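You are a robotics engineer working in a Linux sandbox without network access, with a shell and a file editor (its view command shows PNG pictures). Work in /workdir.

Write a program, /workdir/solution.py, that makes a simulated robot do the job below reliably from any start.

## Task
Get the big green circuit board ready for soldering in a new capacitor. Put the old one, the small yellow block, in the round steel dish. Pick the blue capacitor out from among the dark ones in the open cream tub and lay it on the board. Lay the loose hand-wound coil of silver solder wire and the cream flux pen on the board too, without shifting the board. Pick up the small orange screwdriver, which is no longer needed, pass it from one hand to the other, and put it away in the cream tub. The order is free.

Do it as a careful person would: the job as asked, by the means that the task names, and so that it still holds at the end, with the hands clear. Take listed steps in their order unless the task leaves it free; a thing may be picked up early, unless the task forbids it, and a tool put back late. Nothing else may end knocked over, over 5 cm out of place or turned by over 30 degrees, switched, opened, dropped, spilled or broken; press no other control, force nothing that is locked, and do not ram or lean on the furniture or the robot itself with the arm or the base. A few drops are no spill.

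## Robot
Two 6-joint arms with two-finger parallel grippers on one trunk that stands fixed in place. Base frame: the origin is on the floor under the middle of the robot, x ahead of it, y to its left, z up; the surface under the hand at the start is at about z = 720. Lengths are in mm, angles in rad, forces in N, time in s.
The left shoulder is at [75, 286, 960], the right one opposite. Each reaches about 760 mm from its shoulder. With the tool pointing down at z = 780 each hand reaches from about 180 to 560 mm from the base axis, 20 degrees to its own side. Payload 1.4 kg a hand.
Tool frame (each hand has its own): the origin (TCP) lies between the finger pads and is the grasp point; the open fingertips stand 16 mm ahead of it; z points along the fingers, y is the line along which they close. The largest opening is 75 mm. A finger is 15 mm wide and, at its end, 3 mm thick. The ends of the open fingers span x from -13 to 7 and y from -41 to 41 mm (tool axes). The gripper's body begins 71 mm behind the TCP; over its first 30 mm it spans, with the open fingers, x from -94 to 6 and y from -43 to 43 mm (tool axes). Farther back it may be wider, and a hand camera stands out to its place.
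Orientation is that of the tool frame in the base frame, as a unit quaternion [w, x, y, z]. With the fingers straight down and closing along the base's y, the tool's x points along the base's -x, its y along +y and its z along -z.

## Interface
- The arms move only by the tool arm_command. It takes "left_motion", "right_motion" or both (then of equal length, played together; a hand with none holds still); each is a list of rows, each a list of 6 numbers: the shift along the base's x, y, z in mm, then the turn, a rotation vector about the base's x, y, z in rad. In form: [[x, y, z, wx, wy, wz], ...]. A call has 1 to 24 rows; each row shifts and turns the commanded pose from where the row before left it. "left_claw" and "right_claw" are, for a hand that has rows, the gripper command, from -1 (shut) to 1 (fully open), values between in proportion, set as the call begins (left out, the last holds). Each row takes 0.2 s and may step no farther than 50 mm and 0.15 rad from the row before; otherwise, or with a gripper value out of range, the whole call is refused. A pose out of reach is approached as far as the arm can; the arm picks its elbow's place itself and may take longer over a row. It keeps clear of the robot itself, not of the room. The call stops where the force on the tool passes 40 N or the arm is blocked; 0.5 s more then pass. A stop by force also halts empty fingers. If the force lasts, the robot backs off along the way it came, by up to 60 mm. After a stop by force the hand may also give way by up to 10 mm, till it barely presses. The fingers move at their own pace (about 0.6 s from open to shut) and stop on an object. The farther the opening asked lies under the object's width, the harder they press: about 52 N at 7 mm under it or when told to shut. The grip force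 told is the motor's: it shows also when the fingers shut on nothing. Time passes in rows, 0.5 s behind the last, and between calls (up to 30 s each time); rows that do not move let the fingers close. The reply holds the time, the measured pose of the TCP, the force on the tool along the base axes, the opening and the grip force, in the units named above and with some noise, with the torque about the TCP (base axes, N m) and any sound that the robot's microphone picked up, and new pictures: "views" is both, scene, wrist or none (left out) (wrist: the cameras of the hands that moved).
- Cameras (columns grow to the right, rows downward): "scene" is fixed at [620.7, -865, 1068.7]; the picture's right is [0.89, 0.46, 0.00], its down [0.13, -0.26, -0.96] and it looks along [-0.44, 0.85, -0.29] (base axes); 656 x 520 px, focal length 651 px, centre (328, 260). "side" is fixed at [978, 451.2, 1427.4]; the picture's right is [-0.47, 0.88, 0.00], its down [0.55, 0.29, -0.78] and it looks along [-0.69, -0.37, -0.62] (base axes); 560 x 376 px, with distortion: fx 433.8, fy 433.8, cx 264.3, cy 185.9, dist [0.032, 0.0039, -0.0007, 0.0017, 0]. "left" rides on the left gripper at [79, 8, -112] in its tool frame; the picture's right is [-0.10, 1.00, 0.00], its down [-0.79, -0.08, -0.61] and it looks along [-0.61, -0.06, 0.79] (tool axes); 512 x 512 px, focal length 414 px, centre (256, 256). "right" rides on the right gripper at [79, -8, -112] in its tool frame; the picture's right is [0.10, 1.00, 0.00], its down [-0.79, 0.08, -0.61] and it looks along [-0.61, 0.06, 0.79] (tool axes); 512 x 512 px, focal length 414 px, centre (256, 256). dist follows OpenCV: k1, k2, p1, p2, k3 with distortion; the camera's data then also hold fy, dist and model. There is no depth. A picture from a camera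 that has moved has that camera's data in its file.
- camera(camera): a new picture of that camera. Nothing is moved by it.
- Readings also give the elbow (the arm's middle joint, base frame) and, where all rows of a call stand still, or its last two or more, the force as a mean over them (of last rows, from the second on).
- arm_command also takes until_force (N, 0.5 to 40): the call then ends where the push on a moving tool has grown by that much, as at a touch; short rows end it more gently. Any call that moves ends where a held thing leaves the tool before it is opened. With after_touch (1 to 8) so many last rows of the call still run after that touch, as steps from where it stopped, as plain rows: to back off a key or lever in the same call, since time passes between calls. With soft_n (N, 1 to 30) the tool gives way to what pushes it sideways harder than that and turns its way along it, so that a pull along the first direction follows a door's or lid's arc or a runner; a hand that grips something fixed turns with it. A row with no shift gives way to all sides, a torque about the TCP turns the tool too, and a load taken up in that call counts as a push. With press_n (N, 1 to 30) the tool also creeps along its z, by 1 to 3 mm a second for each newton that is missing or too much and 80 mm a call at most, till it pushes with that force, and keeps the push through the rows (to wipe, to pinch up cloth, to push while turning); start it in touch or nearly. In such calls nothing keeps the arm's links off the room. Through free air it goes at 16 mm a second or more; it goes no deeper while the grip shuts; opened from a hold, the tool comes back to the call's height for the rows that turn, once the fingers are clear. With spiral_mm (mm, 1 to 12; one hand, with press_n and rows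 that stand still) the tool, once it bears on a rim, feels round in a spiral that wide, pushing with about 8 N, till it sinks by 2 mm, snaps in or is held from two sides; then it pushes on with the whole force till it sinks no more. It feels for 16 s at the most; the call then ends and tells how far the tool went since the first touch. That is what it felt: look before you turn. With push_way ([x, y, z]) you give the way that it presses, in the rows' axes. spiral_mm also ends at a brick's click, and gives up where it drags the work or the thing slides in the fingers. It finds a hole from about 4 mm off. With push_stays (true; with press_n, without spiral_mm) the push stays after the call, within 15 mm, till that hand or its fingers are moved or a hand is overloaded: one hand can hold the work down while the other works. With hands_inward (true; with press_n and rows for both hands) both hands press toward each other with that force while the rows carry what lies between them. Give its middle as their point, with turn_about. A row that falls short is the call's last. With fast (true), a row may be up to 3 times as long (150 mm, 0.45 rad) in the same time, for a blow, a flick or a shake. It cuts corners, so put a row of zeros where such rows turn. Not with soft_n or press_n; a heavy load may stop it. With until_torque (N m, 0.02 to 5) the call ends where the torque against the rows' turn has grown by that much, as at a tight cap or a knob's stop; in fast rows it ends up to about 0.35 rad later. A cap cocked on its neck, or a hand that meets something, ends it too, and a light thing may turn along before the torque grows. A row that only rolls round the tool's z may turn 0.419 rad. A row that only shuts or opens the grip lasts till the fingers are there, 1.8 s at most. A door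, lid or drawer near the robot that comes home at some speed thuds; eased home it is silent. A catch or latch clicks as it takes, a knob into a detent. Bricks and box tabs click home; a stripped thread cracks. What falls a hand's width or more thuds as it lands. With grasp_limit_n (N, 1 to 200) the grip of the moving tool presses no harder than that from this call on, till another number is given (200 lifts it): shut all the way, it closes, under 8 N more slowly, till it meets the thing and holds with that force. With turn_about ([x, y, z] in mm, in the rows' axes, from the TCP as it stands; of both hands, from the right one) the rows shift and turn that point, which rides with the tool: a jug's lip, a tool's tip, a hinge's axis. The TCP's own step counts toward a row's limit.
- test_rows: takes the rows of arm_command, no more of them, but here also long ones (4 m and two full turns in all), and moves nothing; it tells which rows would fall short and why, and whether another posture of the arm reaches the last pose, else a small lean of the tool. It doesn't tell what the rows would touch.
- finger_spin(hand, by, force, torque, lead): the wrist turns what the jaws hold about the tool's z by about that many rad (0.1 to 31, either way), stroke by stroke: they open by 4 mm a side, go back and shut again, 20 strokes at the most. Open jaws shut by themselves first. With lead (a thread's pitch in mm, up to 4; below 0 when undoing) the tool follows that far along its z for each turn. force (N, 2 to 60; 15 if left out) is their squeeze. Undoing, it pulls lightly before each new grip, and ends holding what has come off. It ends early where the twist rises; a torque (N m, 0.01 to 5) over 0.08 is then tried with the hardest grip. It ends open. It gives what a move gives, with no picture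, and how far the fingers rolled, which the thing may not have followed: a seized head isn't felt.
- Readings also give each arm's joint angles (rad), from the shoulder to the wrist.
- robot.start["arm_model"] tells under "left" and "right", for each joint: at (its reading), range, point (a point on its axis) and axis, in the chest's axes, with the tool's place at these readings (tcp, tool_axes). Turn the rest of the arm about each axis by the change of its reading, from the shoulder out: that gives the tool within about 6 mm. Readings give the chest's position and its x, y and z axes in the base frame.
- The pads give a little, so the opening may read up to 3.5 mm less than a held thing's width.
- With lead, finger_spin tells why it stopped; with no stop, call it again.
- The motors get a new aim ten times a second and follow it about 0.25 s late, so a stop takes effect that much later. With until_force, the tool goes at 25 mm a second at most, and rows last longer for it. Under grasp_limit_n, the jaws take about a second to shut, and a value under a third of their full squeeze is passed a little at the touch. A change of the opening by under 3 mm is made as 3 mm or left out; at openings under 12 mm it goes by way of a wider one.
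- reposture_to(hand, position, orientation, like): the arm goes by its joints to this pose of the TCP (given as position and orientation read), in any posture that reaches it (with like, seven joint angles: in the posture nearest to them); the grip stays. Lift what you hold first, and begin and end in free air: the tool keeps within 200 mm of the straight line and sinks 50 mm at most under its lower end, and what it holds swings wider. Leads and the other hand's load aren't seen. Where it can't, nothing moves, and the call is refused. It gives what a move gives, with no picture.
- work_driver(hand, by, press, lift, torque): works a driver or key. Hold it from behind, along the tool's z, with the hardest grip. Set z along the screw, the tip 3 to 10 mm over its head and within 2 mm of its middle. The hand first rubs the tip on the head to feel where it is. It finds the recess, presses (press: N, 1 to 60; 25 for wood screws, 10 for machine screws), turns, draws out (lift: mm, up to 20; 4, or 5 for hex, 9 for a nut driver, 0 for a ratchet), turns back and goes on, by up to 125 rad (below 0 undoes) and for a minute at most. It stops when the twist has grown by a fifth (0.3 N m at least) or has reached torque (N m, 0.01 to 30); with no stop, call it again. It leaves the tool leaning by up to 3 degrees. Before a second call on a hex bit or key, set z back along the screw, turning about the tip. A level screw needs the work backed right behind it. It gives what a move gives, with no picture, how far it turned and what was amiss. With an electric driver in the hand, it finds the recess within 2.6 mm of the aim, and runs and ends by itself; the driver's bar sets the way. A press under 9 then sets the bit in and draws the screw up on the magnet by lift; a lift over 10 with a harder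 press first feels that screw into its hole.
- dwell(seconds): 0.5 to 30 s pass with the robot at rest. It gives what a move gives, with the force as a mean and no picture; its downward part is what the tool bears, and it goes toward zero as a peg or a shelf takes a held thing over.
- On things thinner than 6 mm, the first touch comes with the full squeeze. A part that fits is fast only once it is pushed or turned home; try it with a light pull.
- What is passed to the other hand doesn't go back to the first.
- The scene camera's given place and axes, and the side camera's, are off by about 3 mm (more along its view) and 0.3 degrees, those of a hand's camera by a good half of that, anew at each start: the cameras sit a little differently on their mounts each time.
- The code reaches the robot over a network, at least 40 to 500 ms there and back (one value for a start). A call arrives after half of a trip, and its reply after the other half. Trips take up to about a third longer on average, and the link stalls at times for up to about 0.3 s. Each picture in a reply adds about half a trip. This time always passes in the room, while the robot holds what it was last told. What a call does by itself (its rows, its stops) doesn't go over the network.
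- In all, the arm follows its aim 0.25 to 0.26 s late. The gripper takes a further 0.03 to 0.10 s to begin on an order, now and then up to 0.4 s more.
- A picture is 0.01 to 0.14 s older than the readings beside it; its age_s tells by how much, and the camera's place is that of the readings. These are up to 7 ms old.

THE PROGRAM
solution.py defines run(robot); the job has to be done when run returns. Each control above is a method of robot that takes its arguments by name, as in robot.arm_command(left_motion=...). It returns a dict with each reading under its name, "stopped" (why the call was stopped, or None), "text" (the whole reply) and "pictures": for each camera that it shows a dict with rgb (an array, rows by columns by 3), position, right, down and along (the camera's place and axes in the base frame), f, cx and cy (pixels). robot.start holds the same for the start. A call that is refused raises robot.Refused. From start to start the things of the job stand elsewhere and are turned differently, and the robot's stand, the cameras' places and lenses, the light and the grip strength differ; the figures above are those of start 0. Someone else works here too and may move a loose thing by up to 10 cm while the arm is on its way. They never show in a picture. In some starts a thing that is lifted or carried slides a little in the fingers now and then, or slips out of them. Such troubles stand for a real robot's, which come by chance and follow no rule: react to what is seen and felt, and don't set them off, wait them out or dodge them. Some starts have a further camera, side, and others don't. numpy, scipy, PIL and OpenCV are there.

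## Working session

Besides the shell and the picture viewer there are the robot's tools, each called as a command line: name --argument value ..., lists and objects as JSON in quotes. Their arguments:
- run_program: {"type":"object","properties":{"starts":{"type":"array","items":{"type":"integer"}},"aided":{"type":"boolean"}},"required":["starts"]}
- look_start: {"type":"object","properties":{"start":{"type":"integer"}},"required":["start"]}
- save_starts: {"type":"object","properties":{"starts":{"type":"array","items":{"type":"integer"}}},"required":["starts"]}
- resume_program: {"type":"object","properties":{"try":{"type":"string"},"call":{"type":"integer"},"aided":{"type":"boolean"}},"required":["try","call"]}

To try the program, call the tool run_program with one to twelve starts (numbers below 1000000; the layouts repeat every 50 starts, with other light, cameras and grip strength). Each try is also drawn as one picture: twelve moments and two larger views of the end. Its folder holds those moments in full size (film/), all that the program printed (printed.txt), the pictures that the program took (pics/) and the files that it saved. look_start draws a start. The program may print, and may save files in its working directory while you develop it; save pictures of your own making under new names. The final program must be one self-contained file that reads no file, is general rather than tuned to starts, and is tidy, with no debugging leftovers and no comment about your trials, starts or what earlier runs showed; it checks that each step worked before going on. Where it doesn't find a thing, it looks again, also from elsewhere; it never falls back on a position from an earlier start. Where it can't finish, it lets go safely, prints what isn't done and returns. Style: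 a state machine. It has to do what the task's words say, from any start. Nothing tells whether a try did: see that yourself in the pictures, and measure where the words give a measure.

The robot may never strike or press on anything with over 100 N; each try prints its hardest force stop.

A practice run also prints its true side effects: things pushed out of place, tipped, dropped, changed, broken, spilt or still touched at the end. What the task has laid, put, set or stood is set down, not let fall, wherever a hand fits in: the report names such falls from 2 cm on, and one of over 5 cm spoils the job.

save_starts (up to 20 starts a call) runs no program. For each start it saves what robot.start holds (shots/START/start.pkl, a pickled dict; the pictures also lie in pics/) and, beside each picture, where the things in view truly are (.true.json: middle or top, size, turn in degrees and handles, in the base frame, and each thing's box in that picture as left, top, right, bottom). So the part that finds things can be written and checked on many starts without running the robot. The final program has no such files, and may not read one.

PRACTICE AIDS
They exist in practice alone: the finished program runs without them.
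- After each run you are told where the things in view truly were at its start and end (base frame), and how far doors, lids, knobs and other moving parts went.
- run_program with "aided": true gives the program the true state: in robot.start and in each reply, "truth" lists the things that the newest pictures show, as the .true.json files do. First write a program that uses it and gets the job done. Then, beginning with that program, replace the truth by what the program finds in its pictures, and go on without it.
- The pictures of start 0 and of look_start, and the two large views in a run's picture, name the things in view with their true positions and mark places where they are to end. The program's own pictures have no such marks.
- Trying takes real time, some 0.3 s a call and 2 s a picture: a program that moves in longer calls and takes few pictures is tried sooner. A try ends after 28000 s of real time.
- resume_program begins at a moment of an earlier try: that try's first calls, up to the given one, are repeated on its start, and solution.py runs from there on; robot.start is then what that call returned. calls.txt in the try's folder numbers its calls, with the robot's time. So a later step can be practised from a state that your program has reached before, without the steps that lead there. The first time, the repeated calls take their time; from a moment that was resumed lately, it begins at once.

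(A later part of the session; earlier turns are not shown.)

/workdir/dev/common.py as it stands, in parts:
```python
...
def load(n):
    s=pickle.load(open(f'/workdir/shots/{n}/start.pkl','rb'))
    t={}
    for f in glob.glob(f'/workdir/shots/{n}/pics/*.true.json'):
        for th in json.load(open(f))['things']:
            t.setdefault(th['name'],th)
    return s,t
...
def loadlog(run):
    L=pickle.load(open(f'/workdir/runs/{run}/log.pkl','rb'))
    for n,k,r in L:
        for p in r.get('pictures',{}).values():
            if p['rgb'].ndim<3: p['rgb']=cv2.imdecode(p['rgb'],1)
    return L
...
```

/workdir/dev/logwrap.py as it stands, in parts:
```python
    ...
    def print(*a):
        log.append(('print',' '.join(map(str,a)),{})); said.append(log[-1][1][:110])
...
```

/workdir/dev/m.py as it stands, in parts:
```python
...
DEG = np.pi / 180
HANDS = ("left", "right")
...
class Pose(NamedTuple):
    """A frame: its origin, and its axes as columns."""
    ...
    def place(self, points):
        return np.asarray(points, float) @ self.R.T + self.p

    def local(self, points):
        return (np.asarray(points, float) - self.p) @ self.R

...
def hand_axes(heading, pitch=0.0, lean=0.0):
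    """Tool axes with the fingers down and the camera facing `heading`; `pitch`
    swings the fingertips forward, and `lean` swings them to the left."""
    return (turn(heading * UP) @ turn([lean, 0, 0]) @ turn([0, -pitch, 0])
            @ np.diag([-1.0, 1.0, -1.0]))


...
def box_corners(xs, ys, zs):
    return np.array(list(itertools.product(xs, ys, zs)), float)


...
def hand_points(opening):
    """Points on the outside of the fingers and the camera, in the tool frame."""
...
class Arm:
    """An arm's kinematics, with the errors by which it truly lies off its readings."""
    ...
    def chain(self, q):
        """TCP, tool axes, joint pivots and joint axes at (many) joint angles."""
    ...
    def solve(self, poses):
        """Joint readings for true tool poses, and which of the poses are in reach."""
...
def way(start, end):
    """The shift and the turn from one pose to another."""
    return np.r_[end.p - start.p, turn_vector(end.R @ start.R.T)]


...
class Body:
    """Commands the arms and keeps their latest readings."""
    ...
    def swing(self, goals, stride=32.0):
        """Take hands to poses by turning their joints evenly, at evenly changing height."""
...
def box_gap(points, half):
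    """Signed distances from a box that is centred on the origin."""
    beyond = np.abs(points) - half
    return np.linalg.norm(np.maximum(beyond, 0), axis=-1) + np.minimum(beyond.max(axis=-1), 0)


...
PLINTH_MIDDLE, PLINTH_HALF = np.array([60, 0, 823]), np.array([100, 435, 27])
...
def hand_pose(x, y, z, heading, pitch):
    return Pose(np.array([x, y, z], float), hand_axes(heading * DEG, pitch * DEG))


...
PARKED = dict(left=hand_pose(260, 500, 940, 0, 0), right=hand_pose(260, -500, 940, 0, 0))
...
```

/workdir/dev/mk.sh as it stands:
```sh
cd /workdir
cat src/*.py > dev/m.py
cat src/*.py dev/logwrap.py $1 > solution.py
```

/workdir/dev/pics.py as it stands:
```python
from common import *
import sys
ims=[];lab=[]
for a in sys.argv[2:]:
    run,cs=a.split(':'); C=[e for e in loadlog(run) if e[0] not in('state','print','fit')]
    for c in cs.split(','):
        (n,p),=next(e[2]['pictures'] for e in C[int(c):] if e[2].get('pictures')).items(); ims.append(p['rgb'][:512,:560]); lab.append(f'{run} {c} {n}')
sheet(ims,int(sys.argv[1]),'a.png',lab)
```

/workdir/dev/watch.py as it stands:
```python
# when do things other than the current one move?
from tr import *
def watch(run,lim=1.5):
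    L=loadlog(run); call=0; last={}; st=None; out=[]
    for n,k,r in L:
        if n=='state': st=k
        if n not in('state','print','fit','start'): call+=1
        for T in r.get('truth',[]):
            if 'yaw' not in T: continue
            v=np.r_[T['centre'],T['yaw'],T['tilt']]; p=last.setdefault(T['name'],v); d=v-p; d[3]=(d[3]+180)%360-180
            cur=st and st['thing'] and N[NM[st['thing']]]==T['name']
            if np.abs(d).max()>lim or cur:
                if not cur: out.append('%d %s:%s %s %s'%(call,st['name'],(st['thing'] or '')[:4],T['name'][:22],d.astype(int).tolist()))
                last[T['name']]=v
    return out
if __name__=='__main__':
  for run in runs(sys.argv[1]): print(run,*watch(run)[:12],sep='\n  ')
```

```bash
cd /workdir/dev; cat > lag5.py <<'E'
from common import *; from m import *
np.set_printoptions(precision=2)
D=pickle.load(open('cache/lag.pkl','rb'))
A={h:Arm(h,load(0)[0]) for h in HANDS}
import collections
G=collections.defaultdict(list)
for d in D: G[d[0],d[2]].append(d)
for (run,h),g in G.items():
    if len(g)<30: continue
    dr=np.array([d[5] for d in g]); lag=np.array([d[6] for d in g]); q=np.array([d[8] for d in g]); F=np.array([d[10] for d in g]); T=np.array([d[11] for d in g])
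    tcp,R,piv,ax=A[h].chain(q)
    tau=np.sum(np.cross(ax,tcp[:,None]-piv)*F[:,None],2)/1000+np.sum(ax*T[:,None],2)
    out=[]
    for k in range(6):
        X=np.c_[lag[:,k],np.ones(len(g))]; c,*_=np.linalg.lstsq(X,tau[:,k],rcond=None); out.append('%5.2f %5.2f r%.2f'%(c[0],c[1],np.corrcoef(lag[:,k],tau[:,k])[0,1]))
    print(run,h[0],len(g),' | '.join(out))
E
python lag5.py
```

```text
010_start0 l 107 -0.03  0.01 r-0.02 | -0.57  0.06 r-0.52 | -1.28 -0.49 r-0.55 |  0.19  0.02 r0.12 | -0.24 -0.03 r-0.35 | -0.04  0.00 r-0.12
010_start0 r 45 -0.45 -0.06 r-0.34 | -0.53  0.13 r-0.50 | -0.99  0.53 r-0.41 | -0.15  0.07 r-0.08 |  0.15 -0.02 r0.31 | -0.09  0.02 r-0.27
010_start2 l 105 -0.40  0.04 r-0.28 | -0.51  0.06 r-0.54 | -0.33  0.32 r-0.15 | -0.51 -0.27 r-0.24 | -0.07 -0.00 r-0.12 | -0.02 -0.01 r-0.04
010_start2 r 120 -0.70  0.01 r-0.37 | -0.24  0.09 r-0.22 | -0.55  0.37 r-0.23 | -0.21 -0.05 r-0.08 | -0.14  0.00 r-0.19 | -0.11  0.00 r-0.23
010_start3 l 83 -0.22  0.06 r-0.16 | -0.44  0.11 r-0.46 | -0.61 -0.18 r-0.32 | -0.10  0.14 r-0.06 | -0.11 -0.04 r-0.20 | -0.00 -0.00 r-0.01
010_start3 r 158 -0.39 -0.03 r-0.26 | -0.52  0.03 r-0.50 | -0.56 -0.02 r-0.33 |  0.03  0.05 r0.02 | -0.03 -0.00 r-0.06 | -0.12 -0.01 r-0.30
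010_start4 l 111 -0.61 -0.04 r-0.39 | -0.55  0.18 r-0.50 | -1.24  0.00 r-0.47 | -0.15  0.03 r-0.08 | -0.10 -0.03 r-0.19 | -0.04 -0.01 r-0.13
010_start4 r 144 -0.49 -0.07 r-0.33 | -0.33  0.07 r-0.31 | -0.17  0.17 r-0.13 | -0.02  0.07 r-0.01 |  0.02  0.00 r0.05 | -0.07 -0.03 r-0.22
010_start5 l 71 -0.29  0.07 r-0.25 | -0.76  0.08 r-0.63 | -1.03  0.21 r-0.43 | -0.39  0.19 r-0.29 | -0.17 -0.04 r-0.29 | -0.02  0.02 r-0.06
010_start5 r 141 -0.50  0.00 r-0.32 | -0.39  0.17 r-0.41 | -0.56 -0.05 r-0.36 | -0.09  0.09 r-0.06 |  0.02 -0.00 r0.04 | -0.04  0.00 r-0.09
010_start7 l 85 -0.61  0.07 r-0.34 | -0.15  0.19 r-0.16 | -0.27  0.05 r-0.15 | -0.41  0.04 r-0.21 | -0.10 -0.04 r-0.20 | -0.09  0.01 r-0.14
010_start7 r 140 -0.38 -0.07 r-0.27 | -0.59  0.09 r-0.59 | -0.23  0.01 r-0.10 | -0.45 -0.11 r-0.26 | -0.04  0.01 r-0.07 | -0.05 -0.00 r-0.11
010_start8 l 106 -0.10  0.03 r-0.09 | -0.54 -0.08 r-0.58 | -0.89  0.24 r-0.52 | -0.22  0.12 r-0.21 | -0.24 -0.04 r-0.48 | -0.07  0.02 r-0.23
010_start8 r 99 -0.10  0.03 r-0.10 | -0.42  0.07 r-0.38 | -1.11 -0.16 r-0.48 | -0.14  0.07 r-0.08 |  0.17  0.01 r0.30 | -0.04 -0.00 r-0.17
010_start9 l 102 -0.06  0.03 r-0.03 | -0.41  0.21 r-0.41 | -1.10  0.42 r-0.41 | -0.16  0.17 r-0.07 | -0.25 -0.01 r-0.35 | -0.06  0.02 r-0.11
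010_start9 r 131 -0.59  0.03 r-0.26 | -0.50  0.18 r-0.37 | -0.85 -0.02 r-0.38 | -0.12 -0.04 r-0.05 | -0.02  0.00 r-0.05 | -0.07  0.00 r-0.19
009_start1 l 49 -0.61  0.07 r-0.43 | -0.45 -0.15 r-0.44 | -1.95  0.07 r-0.67 | -0.44 -0.12 r-0.21 | -0.17 -0.04 r-0.32 | -0.03 -0.01 r-0.10
009_start1 r 80 -0.37 -0.02 r-0.38 | -0.53 -0.06 r-0.43 | -0.89  0.14 r-0.46 |  0.08  0.10 r0.05 | -0.03 -0.05 r-0.05 | -0.01  0.02 r-0.06
009_start6 l 78 -0.37  0.02 r-0.26 | -0.29  0.14 r-0.39 | -1.03  0.20 r-0.45 | -0.15  0.01 r-0.10 | -0.08 -0.03 r-0.21 | -0.07  0.02 r-0.22
009_start6 r 70 -0.89 -0.08 r-0.58 | -0.46  0.04 r-0.47 | -1.52 -0.25 r-0.59 | -0.06 -0.06 r-0.03 | -0.02  0.01 r-0.04 | -0.00 -0.01 r-0.02
```

```bash
cd /workdir/dev; cat > lag5.py <<'E'
from common import *; from m import *
np.set_printoptions(precision=2)
D=pickle.load(open('cache/lag.pkl','rb'))
A={h:Arm(h,load(0)[0]) for h in HANDS}
import collections
G=collections.defaultdict(list)
for d in D: G[d[0],d[2]].append(d)
for (run,h),g in G.items():
    if len(g)<60: continue
    dr=np.array([d[5] for d in g]); lag=np.array([d[6] for d in g]); q=np.array([d[8] for d in g]); ld=np.array([d[7] for d in g])
    tcp,R,piv,ax=A[h].chain(q)
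    J=np.concatenate([np.cross(ax,tcp[:,None]-piv),ax],2).swapaxes(1,2); Ji=np.linalg.inv(J)/DEG
    rows=[];y=[];jj=[]
    for i in range(len(g)):
        for k in range(6):
            if abs(dr[i,k])>0.5:
                x=np.zeros(6+6+3); x[:6]=Ji[i,k]*[1,1,1,DEG,DEG,DEG]; x[6+k]=np.sign(dr[i,k])
                if k==1: x[12]=np.sign(dr[i,k])*(ld[i,0]-1); x[13]=ld[i,0]
                if k==2: x[14]=ld[i,1]
                rows.append(x); y.append(lag[i,k]); jj.append(k)
    X=np.array(rows); y=np.array(y); jj=np.array(jj)
    c=least_squares(lambda c:X@c-y,np.zeros(15),loss='soft_l1',f_scale=0.2).x; r=y-X@c
    print(run[4:],h[0],'off',c[:3].round(1),'band',c[6:12],'ld',c[12:],'res',np.array([1.48*np.median(np.abs(r[jj==k])) for k in range(6)]))
E
python lag5.py
```

```text
start0 l off [1.2 0.2 0.4] band [0.18 0.52 0.38 0.25 0.32 0.38] ld [ 0.55 -0.17 -0.09] res [0.13 0.22 0.34 0.29 0.22 0.21]
start2 l off [-0.3 -0.6 -0.5] band [0.23 0.56 0.24 0.02 0.27 0.39] ld [ 0.65 -0.   -0.07] res [0.11 0.19 0.46 0.42 0.11 0.2 ]
start2 r off [-1.2 -0.5 -2.2] band [0.15 0.61 0.31 0.14 0.32 0.37] ld [ 0.37 -0.22 -0.  ] res [0.17 0.23 0.47 0.29 0.2  0.2 ]
start3 l off [ 1.5 -0.2  0.6] band [0.27 0.57 0.31 0.25 0.33 0.37] ld [ 0.43 -0.08 -0.04] res [0.2  0.21 0.31 0.28 0.2  0.19]
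start3 r off [0.7 0.8 1.7] band [0.11 0.52 0.26 0.33 0.35 0.28] ld [ 0.65 -0.12  0.1 ] res [0.32 0.38 0.52 0.29 0.23 0.25]
start4 l off [ 1.3  0.5 -1.1] band [0.18 0.55 0.3  0.23 0.24 0.28] ld [ 0.63 -0.2   0.05] res [0.18 0.26 0.41 0.29 0.18 0.22]
start4 r off [ 1.8 -1.5  0.1] band [0.19 0.53 0.3  0.26 0.36 0.4 ] ld [ 0.12 -0.12  0.15] res [0.19 0.31 0.43 0.45 0.2  0.28]
start5 l off [-0.2  0.1  0.2] band [0.22 0.48 0.38 0.36 0.35 0.27] ld [ 0.69 -0.12 -0.08] res [0.11 0.16 0.3  0.31 0.22 0.22]
start5 r off [-0.9  0.9  0.1] band [0.22 0.56 0.3  0.24 0.25 0.27] ld [ 0.38  0.08 -0.3 ] res [0.27 0.23 0.31 0.32 0.22 0.18]
start7 l off [ 1.3 -2.5  0.7] band [0.32 0.62 0.23 0.24 0.36 0.33] ld [ 0.09 -0.02  0.11] res [0.37 0.23 0.42 0.39 0.2  0.16]
start7 r off [-0.2  0.5 -1.1] band [0.2  0.59 0.31 0.27 0.31 0.19] ld [ 0.18 -0.1   0.06] res [0.22 0.3  0.41 0.37 0.19 0.29]
start8 l off [-1.1 -0.6  1.2] band [0.26 0.45 0.31 0.42 0.3  0.21] ld [ 0.64  0.06 -0.26] res [0.13 0.23 0.27 0.31 0.27 0.14]
start8 r off [-0.4 -1.3  0.5] band [0.18 0.54 0.34 0.26 0.19 0.37] ld [ 0.38  0.08 -0.31] res [0.15 0.24 0.29 0.34 0.11 0.22]
start9 l off [-0.2 -0.3 -0.6] band [0.17 0.6  0.34 0.23 0.29 0.24] ld [ 0.37 -0.06 -0.08] res [0.07 0.18 0.35 0.33 0.13 0.16]
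start9 r off [ 1.1  1.2 -1.3] band [0.24 0.55 0.35 0.26 0.31 0.32] ld [ 0.35 -0.19  0.16] res [0.22 0.18 0.4  0.4  0.19 0.12]
start1 r off [-0.3 -1.5  0.1] band [0.3  0.55 0.37 0.34 0.26 0.37] ld [ 0.43 -0.11 -0.07] res [0.24 0.19 0.31 0.35 0.21 0.29]
start6 l off [ 0.1 -0.7 -3.2] band [0.1  0.65 0.37 0.36 0.31 0.21] ld [ 0.24 -0.06 -0.26] res [0.17 0.31 0.34 0.35 0.2  0.18]
start6 r off [ 0.2 -0.2 -1.3] band [0.17 0.62 0.31 0.26 0.25 0.39] ld [ 0.41 -0.04 -0.3 ] res [0.16 0.17 0.23 0.26 0.18 0.17]
```

```bash
cd /workdir/dev; cat > lag6.py <<'E'
from common import *; from m import *
np.set_printoptions(precision=2)
D=pickle.load(open('cache/lag.pkl','rb'))
dr=np.array([d[5] for d in D]); lag=np.array([d[6] for d in D]); n=np.array([d[3] for d in D]); dc=np.array([d[4] for d in D]); uf=np.array([d[9] for d in D])
e=dr+lag; prev=e-dc
for k in range(4):
    print('joint',k)
    for lo,hi in zip((0,.3,.5,.7,.9,1.2,1.6,2.2,3,5,10),(.3,.5,.7,.9,1.2,1.6,2.2,3,5,10,100)):
        s=(np.abs(e[:,k])>=lo)&(np.abs(e[:,k])<hi)&(np.abs(dc).sum(1)>0.1); v=(np.sign(e[:,k])*lag[:,k])[s]
        same=s&(np.sign(prev[:,k])*np.sign(e[:,k])>-2); 
        print('  %.1f-%.1f n%4d lag %.2f sd %.2f  corr prev %.2f'%(lo,hi,s.sum(),v.mean(),v.std(),np.corrcoef((np.sign(e[:,k])*lag[:,k])[same],(np.sign(e[:,k])*prev[:,k])[same])[0,1]))
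E
python lag6.py; python watch.py '010*'
```

```text
joint 0
  0.0-0.3 n 928 lag 0.09 sd 0.11  corr prev 0.64
  0.3-0.5 n 200 lag 0.24 sd 0.12  corr prev 0.58
  0.5-0.7 n  63 lag 0.34 sd 0.16  corr prev 0.72
  0.7-0.9 n  23 lag 0.35 sd 0.15  corr prev 0.71
  0.9-1.2 n  16 lag 0.35 sd 0.21  corr prev 0.60
  1.2-1.6 n   9 lag 0.19 sd 0.23  corr prev 0.33
  1.6-2.2 n  22 lag 0.25 sd 0.26  corr prev 0.78
  2.2-3.0 n  11 lag 0.15 sd 0.12  corr prev -0.39
  3.0-5.0 n  47 lag 0.19 sd 0.14  corr prev 0.34
  5.0-10.0 n  80 lag 0.19 sd 0.20  corr prev 0.33
  10.0-100.0 n 336 lag 0.17 sd 0.23  corr prev 0.40
joint 1
  0.0-0.3 n  46 lag 0.12 sd 0.27  corr prev 0.11
  0.3-0.5 n  37 lag 0.32 sd 0.14  corr prev -0.04
  0.5-0.7 n  44 lag 0.45 sd 0.26  corr prev 0.24
  0.7-0.9 n  55 lag 0.50 sd 0.27  corr prev -0.23
  0.9-1.2 n  91 lag 0.59 sd 0.39  corr prev 0.18
  1.2-1.6 n 164 lag 0.70 sd 0.35  corr prev 0.41
  1.6-2.2 n 283 lag 0.73 sd 0.42  corr prev 0.50
  2.2-3.0 n 257 lag 0.78 sd 0.41  corr prev 0.63
  3.0-5.0 n 287 lag 0.74 sd 0.43  corr prev 0.48
  5.0-10.0 n 162 lag 0.60 sd 0.37  corr prev 0.31
  10.0-100.0 n 309 lag 0.57 sd 0.35  corr prev 0.18
joint 2
  0.0-0.3 n 173 lag 0.08 sd 0.48  corr prev 0.57
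  0.3-0.5 n  97 lag 0.10 sd 0.41  corr prev 0.54
  0.5-0.7 n 122 lag 0.25 sd 0.42  corr prev 0.63
  0.7-0.9 n 101 lag 0.33 sd 0.38  corr prev 0.47
  0.9-1.2 n 150 lag 0.28 sd 0.46  corr prev 0.62
  1.2-1.6 n 165 lag 0.41 sd 0.67  corr prev 0.60
  1.6-2.2 n 177 lag 0.48 sd 0.64  corr prev 0.68
  2.2-3.0 n 134 lag 0.53 sd 0.64  corr prev 0.64
  3.0-5.0 n 167 lag 0.61 sd 0.66  corr prev 0.71
  5.0-10.0 n 136 lag 0.47 sd 0.64  corr prev 0.65
  10.0-100.0 n 313 lag 0.38 sd 0.59  corr prev 0.28
joint 3
  0.0-0.3 n  65 lag 0.08 sd 0.44  corr prev 0.70
  0.3-0.5 n  57 lag 0.09 sd 0.48  corr prev 0.61
  0.5-0.7 n  62 lag 0.15 sd 0.49  corr prev 0.58
  0.7-0.9 n  59 lag -0.03 sd 0.65  corr prev 0.63
  0.9-1.2 n  81 lag 0.28 sd 0.50  corr prev 0.59
  1.2-1.6 n  99 lag 0.24 sd 0.44  corr prev 0.51
  1.6-2.2 n 201 lag 0.27 sd 0.55  corr prev 0.52
  2.2-3.0 n 219 lag 0.32 sd 0.50  corr prev 0.58
  3.0-5.0 n 395 lag 0.40 sd 0.52  corr prev 0.66
  5.0-10.0 n 212 lag 0.34 sd 0.50  corr prev 0.60
  10.0-100.0 n 285 lag 0.33 sd 0.49  corr prev 0.46
010_start0
  120 grasp:blue black eight microfarad [8, -2, 0, 14, 0]
  258 set_down:scre black one-point-five m [2, 0, 0, -4, 0]
  260 set_down:scre brown five microfarad  [-2, 1, 0, 0, 0]
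  263 set_down:scre open parts tub [-2, 1, 0, -1, 0]
  263 set_down:scre brown four microfarad  [-2, 1, 0, 0, 0]
010_start2
  142 grasp:blue black eight microfarad [-7, 1, 0, -1, 0]
  143 grasp:blue black eight microfarad [-3, 1, 0, 1, 0]
  262 set_down:scre black one-point-five m [0, 0, 0, 0, 2]
  263 set_down:scre black one-point-five m [0, 0, 0, 0, -2]
010_start3
  285 set_down:scre black one-point-five m [0, 0, 0, -2, 0]
010_start4
  162 grasp:blue black eight microfarad [-1, -3, 0, 0, 0]
010_start5
  65 set_down:yell steel dish [-2, -1, 0, -1, 0]
  183 set_down:flux blue film capacitor [-2, 5, 0, -1, 0]
  183 set_down:flux green circuit board [-3, 6, 0, -1, 0]
  183 set_down:flux hand coil of solder [-1, 4, 0, -2, 0]
  244 set_down:scre black one-point-five m [0, -3, 4, 0, 14]
  245 set_down:scre black one-point-five m [0, 3, -4, 0, -14]
  248 set_down:scre black one-point-five m [0, 3, 0, -1, 0]
010_start7
  116 grasp:blue black eight microfarad [4, 6, 0, 1, 0]
  243 set_down:scre open parts tub [3, -1, 0, 1, 0]
  243 set_down:scre black one microfarad c [3, 1, 0, 1, 0]
  243 set_down:scre black two microfarad c [3, 1, 0, 1, 0]
  243 set_down:scre black one-point-five m [4, -1, 0, 1, 0]
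  243 set_down:scre brown five microfarad  [2, 1, 0, 1, 0]
  243 set_down:scre black point-three micr [3, -1, 0, 1, 0]
  243 set_down:scre brown four microfarad  [2, 0, 0, 1, 0]
  243 set_down:scre black eight microfarad [2, -1, 0, 1, 0]
  261 set_down:scre open parts tub [0, 3, 0, 1, 0]
  261 set_down:scre black one-point-five m [0, 2, 0, 0, 0]
  261 set_down:scre black two microfarad c [0, 2, 0, 0, 0]
010_start8
  52 set_down:yell steel dish [-2, -1, 1, 0, 1]
  113 grasp:blue black eight microfarad [8, 3, 0, 0, 0]
010_start9
  128 grasp:blue black eight microfarad [6, 2, 0, -1, 0]
  215 set_down:flux hand coil of solder [0, -1, 5, 1, -1]
  216 set_down:flux blue film capacitor [-1, -3, 3, 3, -1]
  216 set_down:flux green circuit board [-1, -2, 2, 2, -1]
  216 set_down:flux hand coil of solder [-4, -1, 4, 2, 0]
  217 set_down:flux blue film capacitor [0, 1, -2, 0, 0]
  217 set_down:flux green circuit board [0, 1, -2, 0, 0]
  217 set_down:flux hand coil of solder [-1, 1, -6, 0, 0]
  218 set_down:flux hand coil of solder [0, 1, -3, 0, 1]
```

```bash
cd /workdir/dev; python tr.py 010_start5 158 188 | cut -c1-150; python tr.py 010_start9 206 220 | cut -c1-150; python pics.py 3 010_start5:176,177,178 010_start9:205,206,207
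```

```text
158 cam side T(331 -263 728) -37 t3
   fit flux pen 1 (337.1 -263.8 722.2) -37 0.58 0.59
== grasp flux pen (332 -260 731)
159 r 3 (2 -1 -11) uf -> (327.4 -257.1 766.0) F (0 1 2) w36.9  T(331 -263 728)
160 r 4 (1 -2 -15) uf -> (329.0 -258.2 749.8) F (0 1 2) w36.9  T(331 -263 728)
161 r 3 (2 -1 -11) uf -> (330.2 -259.2 738.5) F (-1 1 3) w36.9  T(331 -263 728)
162 r 2 (1 -1 -5) uf -> (328.7 -261.1 732.5) F (-2 1 1) w36.9  T(331 -263 728)
163 r 2 (4 1 -4) uf -> (332.0 -261.1 731.3) F (-5 1 6) w36.9  T(331 -263 728)
164 r 2 (0 0 0)  -> (332.0 -262.5 731.4) F (-2 0 5) w10.5  T(330 -266 728)
165 r 2 (0 0 12)  -> (331.3 -262.3 735.6) F (1 0 -4) w10.5  T(329 -266 732)
166 r 2 (1 -0 12)  -> (330.8 -262.7 747.4) F (0 2 -5) w10.5  T(328 -266 743)
167 r 2 (1 0 16)  -> (332.5 -262.4 762.3) F (-0 -0 -2) w10.5  T(330 -266 758)
168 r 3 (-0 -0 24)  -> (332.7 -262.5 787.1) F (1 -0 -4) w10.5  T(329 -266 783)
169 r 3 (-1 0 32)  -> (333.4 -262.1 818.4) F (2 2 -4) w10.5  T(330 -265 814)
170 r 2 (-1 -0 18)  -> (330.9 -261.9 836.8) F (-0 0 -2) w10.5  T(327 -266 833)
== carry flux pen (332 -260 731)
171 r 19 (-32 390 -3)  -> (293.3 134.8 837.8) F (-5 -10 -1) w10.5  T(291 131 830)
172 cam right T(291 131 830) 46 t3
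173 cam scene T(291 131 830) 46 t3
174 cam side T(291 131 830) 46 t3
== set_down flux pen (291 137 755)
175 r 6 (-2 2 -26) uf -> (290.4 138.0 815.1) F (-1 -2 2) w10.5  T(289 134 807)
176 r 1 (0 -1 -3) uf -> (290.7 138.1 812.2) F (-2 -3 1) w10.5  T(289 134 804)
177 r 4 (0 -0 -19) uf -> (290.7 139.1 794.7) F (-0 0 1) w10.5  T(289 135 787)
178 r 4 (0 -2 -17) uf -> (290.4 137.9 778.5) F (-0 1 2) w10.5  T(289 134 771)
179 r 3 (0 -1 -12) uf -> (290.0 137.3 764.3) F (-1 -1 2) w10.5  T(288 133 757)
180 r 1 (1 -0 -4) uf -> (290.3 136.4 761.0) F (-1 -1 2) w10.5  T(288 132 753)
181 r 2 (1 1 -6) uf -> (290.9 137.2 756.4) F (1 2 2) w10.5  T(288 133 749)
182 r 2 (0 0 0)  -> (291.2 137.6 755.9) F (1 3 2) w17.4  T(288 133 748)
183 r 2 (0 0 0)  -> (292.6 136.5 756.2) F (-0 -2 2) w36.6  T(284 136 748)
184 r 2 (0 0 12)  -> (291.1 133.0 756.5) F (-0 -1 -0) w36.6  T(284 136 748)
185 r 2 (1 3 12)  -> (290.6 134.6 764.3) F (-2 -4 -0) w36.6  T(284 136 748)
186 r 2 (2 2 16)  -> (292.1 137.1 779.5) F (2 6 -2) w36.6  T(284 136 748)
187 r 2 (1 -1 21)  -> (292.2 135.7 799.1) F (0 -0 -2) w36.6  T(284 136 748)
== check flux pen (291 137 755)
188 cam right T(284 136 748) 46 t2
206 cam scene T(320 143 818) -138 t13
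207 cam side T(320 143 818) -138 t13
== set_down flux pen (319 146 781)
208 r 5 (-1 -1 -22) uf -> (319.1 145.6 815.9) F (10 12 -1) w10.2  T(319 141 799)
209 r 1 (-0 0 -4) uf -> (321.4 147.2 821.2) F (3 5 -1) w10.2  T(321 144 805)
210 r 2 (-3 -2 -9) uf -> (319.0 147.3 815.4) F (-1 -1 2) w10.2  T(320 143 800)
211 r 3 (-0 -1 -11) uf -> (318.7 145.8 804.1) F (-10 -11 1) w10.6  T(320 141 789)
212 r 3 (0 0 -12) uf -> (318.5 145.0 792.2) F (-4 -5 1) w10.2  T(319 140 777)
213 r 2 (0 1 -6) uf -> (319.0 146.6 785.3) F (2 2 1) w10.2  T(320 142 770)
214 r 1 (-0 -1 -4) uf -> (318.4 145.5 780.8) F (-3 -5 1) w10.2  T(319 141 765)
215 r 2 (0 0 0)  -> (317.9 145.9 778.0) F (3 4 0) w17.2  T(318 141 761)
216 r 2 (0 0 0)  -> (317.0 147.6 779.4) F (0 -0 0) w37.3  T(321 138 759)
217 r 2 (0 0 12)  -> (318.3 146.9 782.8) F (6 8 -2) w37.3  T(321 139 762)
218 r 2 (-1 1 12)  -> (313.7 143.3 790.0) F (4 3 -3) w37.3  T(320 140 763)
219 r 2 (3 4 16)  -> (317.4 146.9 807.3) F (-2 -4 -2) w37.3  T(320 140 763)
220 r 2 (-0 1 19)  -> (318.2 148.9 827.3) F (-4 -7 -2) w37.3  T(320 140 763)
== check flux pen (319 146 781)
```

```bash
cd /workdir/dev; cat exp_head.py; cat exp5.py; grep -l test_rows *.py; python tr.py 010_start0; python - <<'E'
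from common import *
L=loadlog('010_start0')
for n,k,r in L:
    if n=='arm_command' and 'out of reach' in r['text']:
        print([x for x in r if x not in L[0][2]]); print(r['text'][-400:]); break
s,t=load(0)
print(t['flux pen'],t['orange screwdriver'],t['yellow film capacitor'],sep='\n')
E
```

```text
import pickle,time
LOG=[]
class Bot:
    def __init__(s,robot):
        s.r=robot; s.last=robot.start; LOG.append(('start',{},robot.start))
        s.M={h:Model(robot.start,h) for h in ('left','right')}
        s.cmd={h:s.pose(h) for h in ('left','right')}
    def pose(s,h): return np.array(s.last[h+'_position']),q2R(s.last[h+'_orientation'])
    def call(s,name,**k):
        r=getattr(s.r,name)(**k); 
        LOG.append((name,dict(k,cmd=dict(s.cmd)),r))
        if 'left_position' in r: s.last=r
        return r
    def go(s,T,step=30,hold=1,**k):
        n=1
        for h,(p,R) in T.items():
            p0,R0=s.cmd[h]; n=max(n,int(np.ceil(np.linalg.norm(p-p0)/step)),int(np.ceil(np.linalg.norm(logr(R@R0.T))/0.14)))
        for h,(p,R) in T.items():
            p0,R0=s.cmd[h]; k[h+'_motion']=[list(np.r_[p-p0,logr(R@R0.T)]/n)]*n+[[0]*6]*hold
            s.cmd[h]=(np.array(p,float),R)
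        r=s.call('arm_command',**k)
        for h in T:
            p,R=s.pose(h)
            print(h,'t',r['time_s'],'cmd',s.cmd[h][0].round(0),'err',(p-s.cmd[h][0]).round(1),np.degrees(logr(R@s.cmd[h][1].T)).round(1),'F',r[h+'_wrist_force'],'w',r[h+'_gripper_width'],r['stopped'])
        return r
def ori(h,p,tilt,roll):
    b=np.array([60,300 if h=='left' else -300]); az=np.arctan2(p[1]-b[1],p[0]-b[0])
    return rotv([0,0,az])@rotv([0,-np.radians(tilt),0])@rotv([0,0,np.radians(roll)])@DOWN
def save(): pickle.dump(LOG,open('log.pkl','wb'))
SURVEY = [
    {"left": (330, 130, 950, -80, 0), "right": (250, -420, 960, -20, 0)},
    {"left": (430, 60, 930, -30, 12), "right": (300, -480, 960, 65, 0)},
    {"left": (260, 250, 960, 0, 0), "right": (430, -400, 930, 10, 5)},
    {"left": (290, 220, 960, 75, 0), "right": (270, -260, 960, -85, 0)},
    {"left": (450, 330, 930, 10, 5), "right": (470, -170, 930, 10, 10)},
    {"left": (480, 400, 880, -30, 20), "right": (400, -20, 930, 55, 18)},
    {"left": (380, 450, 930, -70, 0), "right": (330, -170, 950, 80, 0)},
]
def run(robot):
    body=Body(robot)
    views=[body.view_of(c,p) for c,p in robot.start['pictures'].items()]
    for stop in SURVEY:
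        goals={h:Pose(np.array(v[:3],float),hand_axes(v[3]*DEG,v[4]*DEG)) for h,v in stop.items()}
        if not body.move(goals,rest=1): print(body.reply['stopped'])
        views+=[body.look(h) for h in HANDS]
    import time; t=time.process_time()
    print(calibrate(list(body.arms.values()),views),time.process_time()-t)
    return body,views
exp1.py
exp3.py
survey@0 
choose@21 aim:yell@21 grasp@28 carry@40 set_down@44 check@58 
choose@64 aim:coil@64 grasp@73 carry@85 set_down@89 check@103 
choose@109 aim:blue@109 grasp@115 carry@125 set_down@130 check@142 
choose@147 aim:flux@147 !! flux pen: no hand can take it and bring it to its place recover@147 
choose@148 find:flux@148 aim:flux@158 !! flux pen: the hand is held back on its way recover@163 
choose@164 find:flux@164 aim:flux@173 !! flux pen: no hand can take it and bring it to its place recover@173 
choose@174 find:flux@174 aim:flux@183 !! flux pen: no hand can take it and bring it to its place recover@183 
choose@184 find:flux@184 aim:flux@193 !! flux pen: no hand can take it and bring it to its place recover@193 
choose@194 find:flux@194 aim:flux@203 !! flux pen: no hand can take it and bring it to its place recover@203 
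choose@204 aim:scre@204 grasp@213 pass_over@225 carry@245 set_down@251 check@265 
choose@272 review@272 !! unconfirmed yellow capacitor finish@305 !! Not done: the flux pen is not at the circuit board. ['right hand out of reach, approached as far as the arm can', "right joints allow a turn about the tool's z of"]
nt angles: [-0.01, -0.117, 0.0, 2.414, 0.944, 1.569, -0.195]
right_elbow: [48.8, -300.1, 1222.0]
right hand out of reach, approached as far as the arm can: row 7 (row 7: the arm would meet the robot's body; short by 2.0 mm and 0.052 rad)
right joints allow a turn about the tool's z of: [0.0, -0.698]
chest position: [-0.0, -0.1, 959.9]
chest axes: [[1.0, 0.0, 0.0], [0.0, 1.0, 0.0], [0.0, 0.0, 1.0]]
{'name': 'flux pen', 'centre': [205.0, -319.0, 728.0], 'size': [115.0, 20.0, 21.0], 'yaw': 99.0, 'tilt': 3, 'foot_top_z': [715.0, 741.0], 'box': [136, 144, 173, 159]}
{'name': 'orange screwdriver', 'centre': [342.0, -389.0, 726.0], 'size': [131.0, 12.0, 13.0], 'yaw': 18.0, 'tilt': 0, 'foot_top_z': [720.0, 733.0], 'box': [90, 156, 114, 185]}
{'name': 'yellow film capacitor', 'centre': [381.0, -271.0, 727.0], 'size': [30.0, 20.0, 14.0], 'yaw': -3.0, 'tilt': 0, 'foot_top_z': [720.0, 734.0], 'box': [118, 185, 133, 198]}
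```

```bash
cd /workdir/dev; cat > exp6.py <<'E'
def _run(robot):
    import pickle
    body=Body(robot); rng=np.random.default_rng(0); out=[]
    body.swing(dict(left=PARKED['left'],right=hand_pose(360,-300,760,0,0)))
    arm=body.arms['right']
    while len(out)<500:
        v=[rng.uniform(180,300),rng.uniform(-450,-150),rng.choice([733,780,836]),rng.uniform(-150,150),rng.uniform(-30,30),rng.uniform(-10,10)]
        P=Pose(np.array(v[:3]),hand_axes(*(np.array(v[3:])*DEG)))
        gap=box_gap(P.place(hand_points(75))-PLINTH_MIDDLE,PLINTH_HALF).min()
        if gap<0 or not arm.solve([P])[1][0]: continue
        mid=Pose(body.command['right'].p,P.R)
        r=robot.test_rows(right_motion=[way(body.command['right'],mid).tolist(),way(mid,P).tolist()])
        out.append((v,gap,r['text']))
    pickle.dump(out,open('tests.pkl','wb'))
E
sh mk.sh dev/exp6.py
```

```text
(no output)
```

run_program --starts '[0]' --aided true

```text
start 0: the program ran to its end; ended at 37 s after 501 calls; force stops 0; side effects: none; picture: runs/011_start0/film.png
truly, at the start (base frame, mm): yellow film capacitor middle [381.0, -271.0, 727.0], turned -3.0 degrees; steel dish middle [497.0, -177.0, 745.0], turned 11.0 degrees; blue film capacitor middle [305.0, -71.0, 752.0], turned -138.0 degrees; green circuit board middle [289.0, 226.0, 731.0], turned 172.0 degrees; hand coil of solder middle [489.0, 421.0, 728.0], turned 95.0 degrees; flux pen middle [205.0, -319.0, 728.0], turned 99.0 degrees; orange screwdriver middle [342.0, -389.0, 726.0], turned 18.0 degrees; open parts tub middle [275.0, -102.0, 755.0], turned -178.0 degrees; brown four microfarad capacitor middle [313.0, -151.0, 755.0], turned -106.0 degrees; black one microfarad capacitor middle [263.0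, -152.0, 752.0], turned -96.0 degrees; brown five microfarad capacitor middle [304.0, -149.0, 734.0], turned -98.0 degrees; black two microfarad capacitor middle [259.0, -155.0, 733.0], turned -93.0 degrees; black point-three microfarad capacitor middle [306.0, -102.0, 732.0], turned -176.0 degrees; black eight microfarad capacitor middle [299.0, -61.0, 733.0], turned -178.0 degrees; black wire offcut middle [473.0, -214.0, 726.0]; black one-point-five microfarad capacitor middle [236.0, -84.0, 730.0], turned -88.0 degrees
truly, at the end (base frame, mm): yellow film capacitor middle [381.0, -271.0, 727.0], turned -3.0 degrees; steel dish middle [497.0, -177.0, 745.0], turned 11.0 degrees; blue film capacitor middle [305.0, -71.0, 752.0], turned -138.0 degrees; green circuit board middle [289.0, 226.0, 731.0], turned 172.0 degrees; hand coil of solder middle [489.0, 421.0, 728.0], turned 95.0 degrees; flux pen middle [205.0, -319.0, 728.0], turned 99.0 degrees; orange screwdriver middle [342.0, -389.0, 726.0], turned 18.0 degrees; open parts tub middle [275.0, -102.0, 755.0], turned -178.0 degrees; black wire offcut middle [473.0, -214.0, 726.0]; brown four microfarad capacitor middle [313.0, -151.0, 755.0], turned -106.0 degrees; brown five microfarad capacitor middle [304.0, -149.0, 734.0], turned -98.0 degrees; black one microfarad capacitor middle [263.0, -152.0, 752.0], turned -96.0 degrees; black two microfarad capacitor middle [259.0, -155.0, 733.0], turned -93.0 degrees; black point-three microfarad capacitor middle [306.0, -102.0, 732.0], turned -176.0 degrees; rusty flat file middle [565.0, -394.0, 726.0], turned 164.0 degrees; red screwdriver middle [663.0, -368.0, 736.0], turned -6.0 degrees
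[]
```

```bash
cd /workdir/dev; python - <<'E'
from common import *; from m import *
import re,collections
T=pickle.load(open('../runs/011_start0/tests.pkl','rb'))
for t,c in collections.Counter(re.sub(r'-?[\d.]+','#',t[2]) for t in T).most_common(12): print(c,repr(t[:420]))
E
```

```text
450 'every row is in reach'
28 "right hand would fall short: row # (row #: the arm would meet the robot's body; short by # mm and # rad; no clear posture reaches the last pose from here; it does with the tool turned by [#, #, #] rad about the base axes)"
12 'right hand would fall short: row #, # (row #: joint # at its end (# is at the shoulder); short by # mm and # rad; another posture of the arm reaches the last pose)'
3 'right hand would fall short: row # (row #: joint # at its end (# is at the shoulder); short by # mm and # rad; another posture of the arm reaches the last pose)'
3 "right hand would fall short: row # (row #: the arm would meet the robot's body; short by # mm and # rad; no clear posture reaches the last pose from here)"
2 'right hand would fall short: row #, # (row #: joint # at its end (# is at the shoulder); short by # mm and # rad; no clear posture reaches the last pose from here; it does with the tool turned by [#, #, #] rad about the base axes)'
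2 "right hand would fall short: row # (row #: the arm would meet the robot's body; short by # mm and # rad; another posture of the arm reaches the last pose)"
```

```bash
cd /workdir/dev; python - <<'E'
from common import *; from m import *
import re,collections
T=pickle.load(open('../runs/011_start0/tests.pkl','rb'))
A=Arm('right',load(0)[0])
rows=[]
for v,gap,t in T:
    P=Pose(np.array(v[:3]),hand_axes(*(np.array(v[3:])*DEG))); q=A.solve([P])[0][0]
    rows.append((v,gap,'body' in t,q/DEG,A.chain(q)[2]))
bad=sorted([r for r in rows if r[2]],key=lambda r:-r[1])
for v,gap,_,q,piv in bad: print(np.round(v).astype(int),'gap %.0f'%gap,q.round().astype(int),piv[3].round())
print('ok gaps',np.sort([r[1] for r in rows if not r[2]])[:60].round())
print(A.tool.local(A.pivots))
E
```

```text
[ 238 -316  836  -20    6    4] gap 52 [-10  -8 146  35  87  10] [ 250. -335. 1079.]
[ 229 -320  836   10   11   -7] gap 48 [  1 -15 152  32  95 -10] [ 222. -297. 1079.]
[ 234 -293  836  -12   17    4] gap 47 [ -1 -21 155  28  89  12] [ 203. -303. 1078.]
[ 234 -282  836   -7   23   -6] gap 40 [ 14 -24 158  26 103  18] [ 186. -269. 1075.]
[ 226 -321  836   -3   29    6] gap 28 [-16 -36 164  24  79  -8] [ 151. -326. 1068.]
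[ 198 -390  836  -20    1   -6] gap 16 [-26  -5 144  39  96  -5] [ 242. -387. 1076.]
[ 219 -249  780   -1   12    4] gap 12 [ 13  -4 160  12  89  14] [ 213. -265. 1024.]
[ 209 -166  780    7   13    0] gap 11 [ 41   4 152  13  97  33] [ 205. -175. 1025.]
[ 219 -272  733  -12  -15    4] gap 11 [  0  32 139  24  83  10] [ 319. -301.  953.]
[ 244 -225  836  132  -21    7] gap 9 [ 51   4 144  42 110 -80] [ 197. -128. 1047.]
[ 245 -317  733  129  -28    5] gap 9 [ 34  31 165 -15 118 -96] [ 181. -220.  934.]
[ 236 -228  780   89    9   -8] gap 5 [ 31  -2 159  11  87 -58] [ 198. -216. 1022.]
[ 181 -357  836  -10   -8    0] gap 5 [-20  -2 144  46  91 -11] [ 257. -374. 1067.]
[ 196 -190  780    6   15   -5] gap 5 [ 42  -1 157  15 102  35] [ 187. -184. 1025.]
[ 193 -314  733  -32  -16    5] gap 4 [-20  29 145  20  82  10] [ 279. -378.  952.]
[ 204 -159  780  -59  -27   -1] gap 4 [ 12  21 147  23  65  69] [ 280. -253.  980.]
[ 187 -269  733 -106  -27    7] gap 3 [-43  32 171 -16  63  60] [ 148. -381.  934.]
[ 212 -191  780   62  -14    1] gap 3 [ 43  24 132  38  94 -18] [ 266. -107. 1003.]
[ 213 -237  733  -92  -27    6] gap 3 [-21  31 164 -11  63  69] [ 200. -353.  934.]
[ 191 -306  836   31    0    7] gap 2 [  0  -9 148  44  84 -31] [ 243. -301. 1075.]
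[ 225 -369  836   93  -25    5] gap 2 [ 14  -1 152  39 114 -78] [ 242. -254. 1040.]
[ 198 -198  733  -63  -29    5] gap 2 [ -3  34 153   5  63  56] [ 257. -309.  930.]
[ 210 -258  780  -61   -3   -7] gap 2 [  1   8 150  30  90  63] [ 264. -295. 1015.]
[ 243 -273  836 -118  -25   -4] gap 2 [-28  -8 157  35  65  90] [ 204. -376. 1042.]
[ 191 -197  836  -25    8    4] gap 1 [ 30 -17 152  37  95  56] [ 196. -220. 1080.]
[ 248 -411  780  102  -22   -7] gap 1 [  -5    5  168   -6  109 -108] [ 192. -311.  988.]
[ 213 -286  836   90  -15   -4] gap 1 [ 35  -7 151  41 105 -54] [ 208. -196. 1058.]
[ 275 -415  780   15   17   -2] gap 1 [-28   9 146  11  80 -43] [ 252. -403. 1024.]
[ 189 -255  733  -24  -13   -8] gap 1 [  8  29 145  22  89  33] [ 291. -267.  955.]
[ 253 -295  780 -106    7    8] gap 1 [ -4  -4 161  16  98 103] [ 213. -310. 1022.]
[ 207 -237  780  -43    4   -5] gap 1 [ 17   4 152  26  97  60] [ 243. -245. 1022.]
[ 194 -216  780   32   -6    0] gap 1 [ 33  13 145  29  90   0] [ 252. -178. 1014.]
[ 223 -192  733  111   -7   -9] gap 1 [ 54  22 154   0 101 -57] [ 174. -144.  964.]
ok gaps [ 1.  1.  1.  2.  2.  3.  3.  3.  4.  4.  4.  4.  4.  4.  4.  5.  5.  6.  6.  6.  7.  7.  7.  7.  7.  7.  7.  8.  8.  8.  8.  9.  9.  9.  9.  9.  9.  9. 10. 10. 10. 10. 10. 11. 11. 12. 12.
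 12. 12. 12. 12. 12. 12. 12. 12. 13. 13. 13. 13. 13.]
[[ 258.1  -67.4   63.4]
 [ 238.9  -63.2   22.4]
 [ 201.9  -55.9 -239. ]
 [ -44.1   -0.3 -240.3]
 [ -82.5    8.8 -166.3]
 [ -44.    -0.  -131. ]]
```

```bash
cd /workdir/dev; python - <<'E'
from common import *; from m import *
T=pickle.load(open('../runs/011_start0/tests.pkl','rb'))
for extra in ([[0,0,0]],box_corners((-94,),(-40,0,40),(-72,-110)),box_corners((-94,),(-40,0,40),(-72,-110,-150,-190))):
  rows=[]
  for v,gap,t in T:
    P=Pose(np.array(v[:3]),hand_axes(*(np.array(v[3:])*DEG)))
    pts=P.place(np.vstack([hand_points(40),extra]))
    rows.append((gap,np.hypot(*(pts[:,:2]-(60,-300)).T).min(),'body' in t,box_gap(pts-PLINTH_MIDDLE,PLINTH_HALF).min()))
  R=np.array(rows); s=R[:,0]>12.5
  print('bad',np.sort(R[s&(R[:,2]>0),1]).round(),'ok',np.sort(R[s&(R[:,2]==0),1])[:14].round())
s=R[:,1]>85
print('bad',np.sort(R[s&(R[:,2]>0),3]).round(),'ok',np.sort(R[s&(R[:,2]==0),3])[:30].round())
E
```

```text
bad [ 9. 33. 34. 37. 54. 57.] ok [40. 41. 46. 51. 55. 56. 60. 62. 62. 65. 66. 70. 71. 73.]
bad [ 9. 33. 34. 37. 54. 57.] ok [40. 41. 46. 51. 55. 56. 60. 62. 62. 65. 66. 70. 71. 73.]
bad [ 9. 33. 34. 37. 54. 57.] ok [40. 41. 46. 51. 55. 56. 60. 62. 62. 65. 66. 70. 71. 73.]
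bad [-27. -25.  -1.   0.   1.   1.   8.   9.   9.  11.  13.  14.  15.  17.  17.  17.  18.  18.  23.] ok [-23.  -6.  -3.  -3.  -1.   1.   1.   2.   2.   3.   3.   4.   4.   4.   4.   7.   8.   8.   9.  10.  10.  10.  12.  12.  12.  13.  13.  14.  14.  14.]
```

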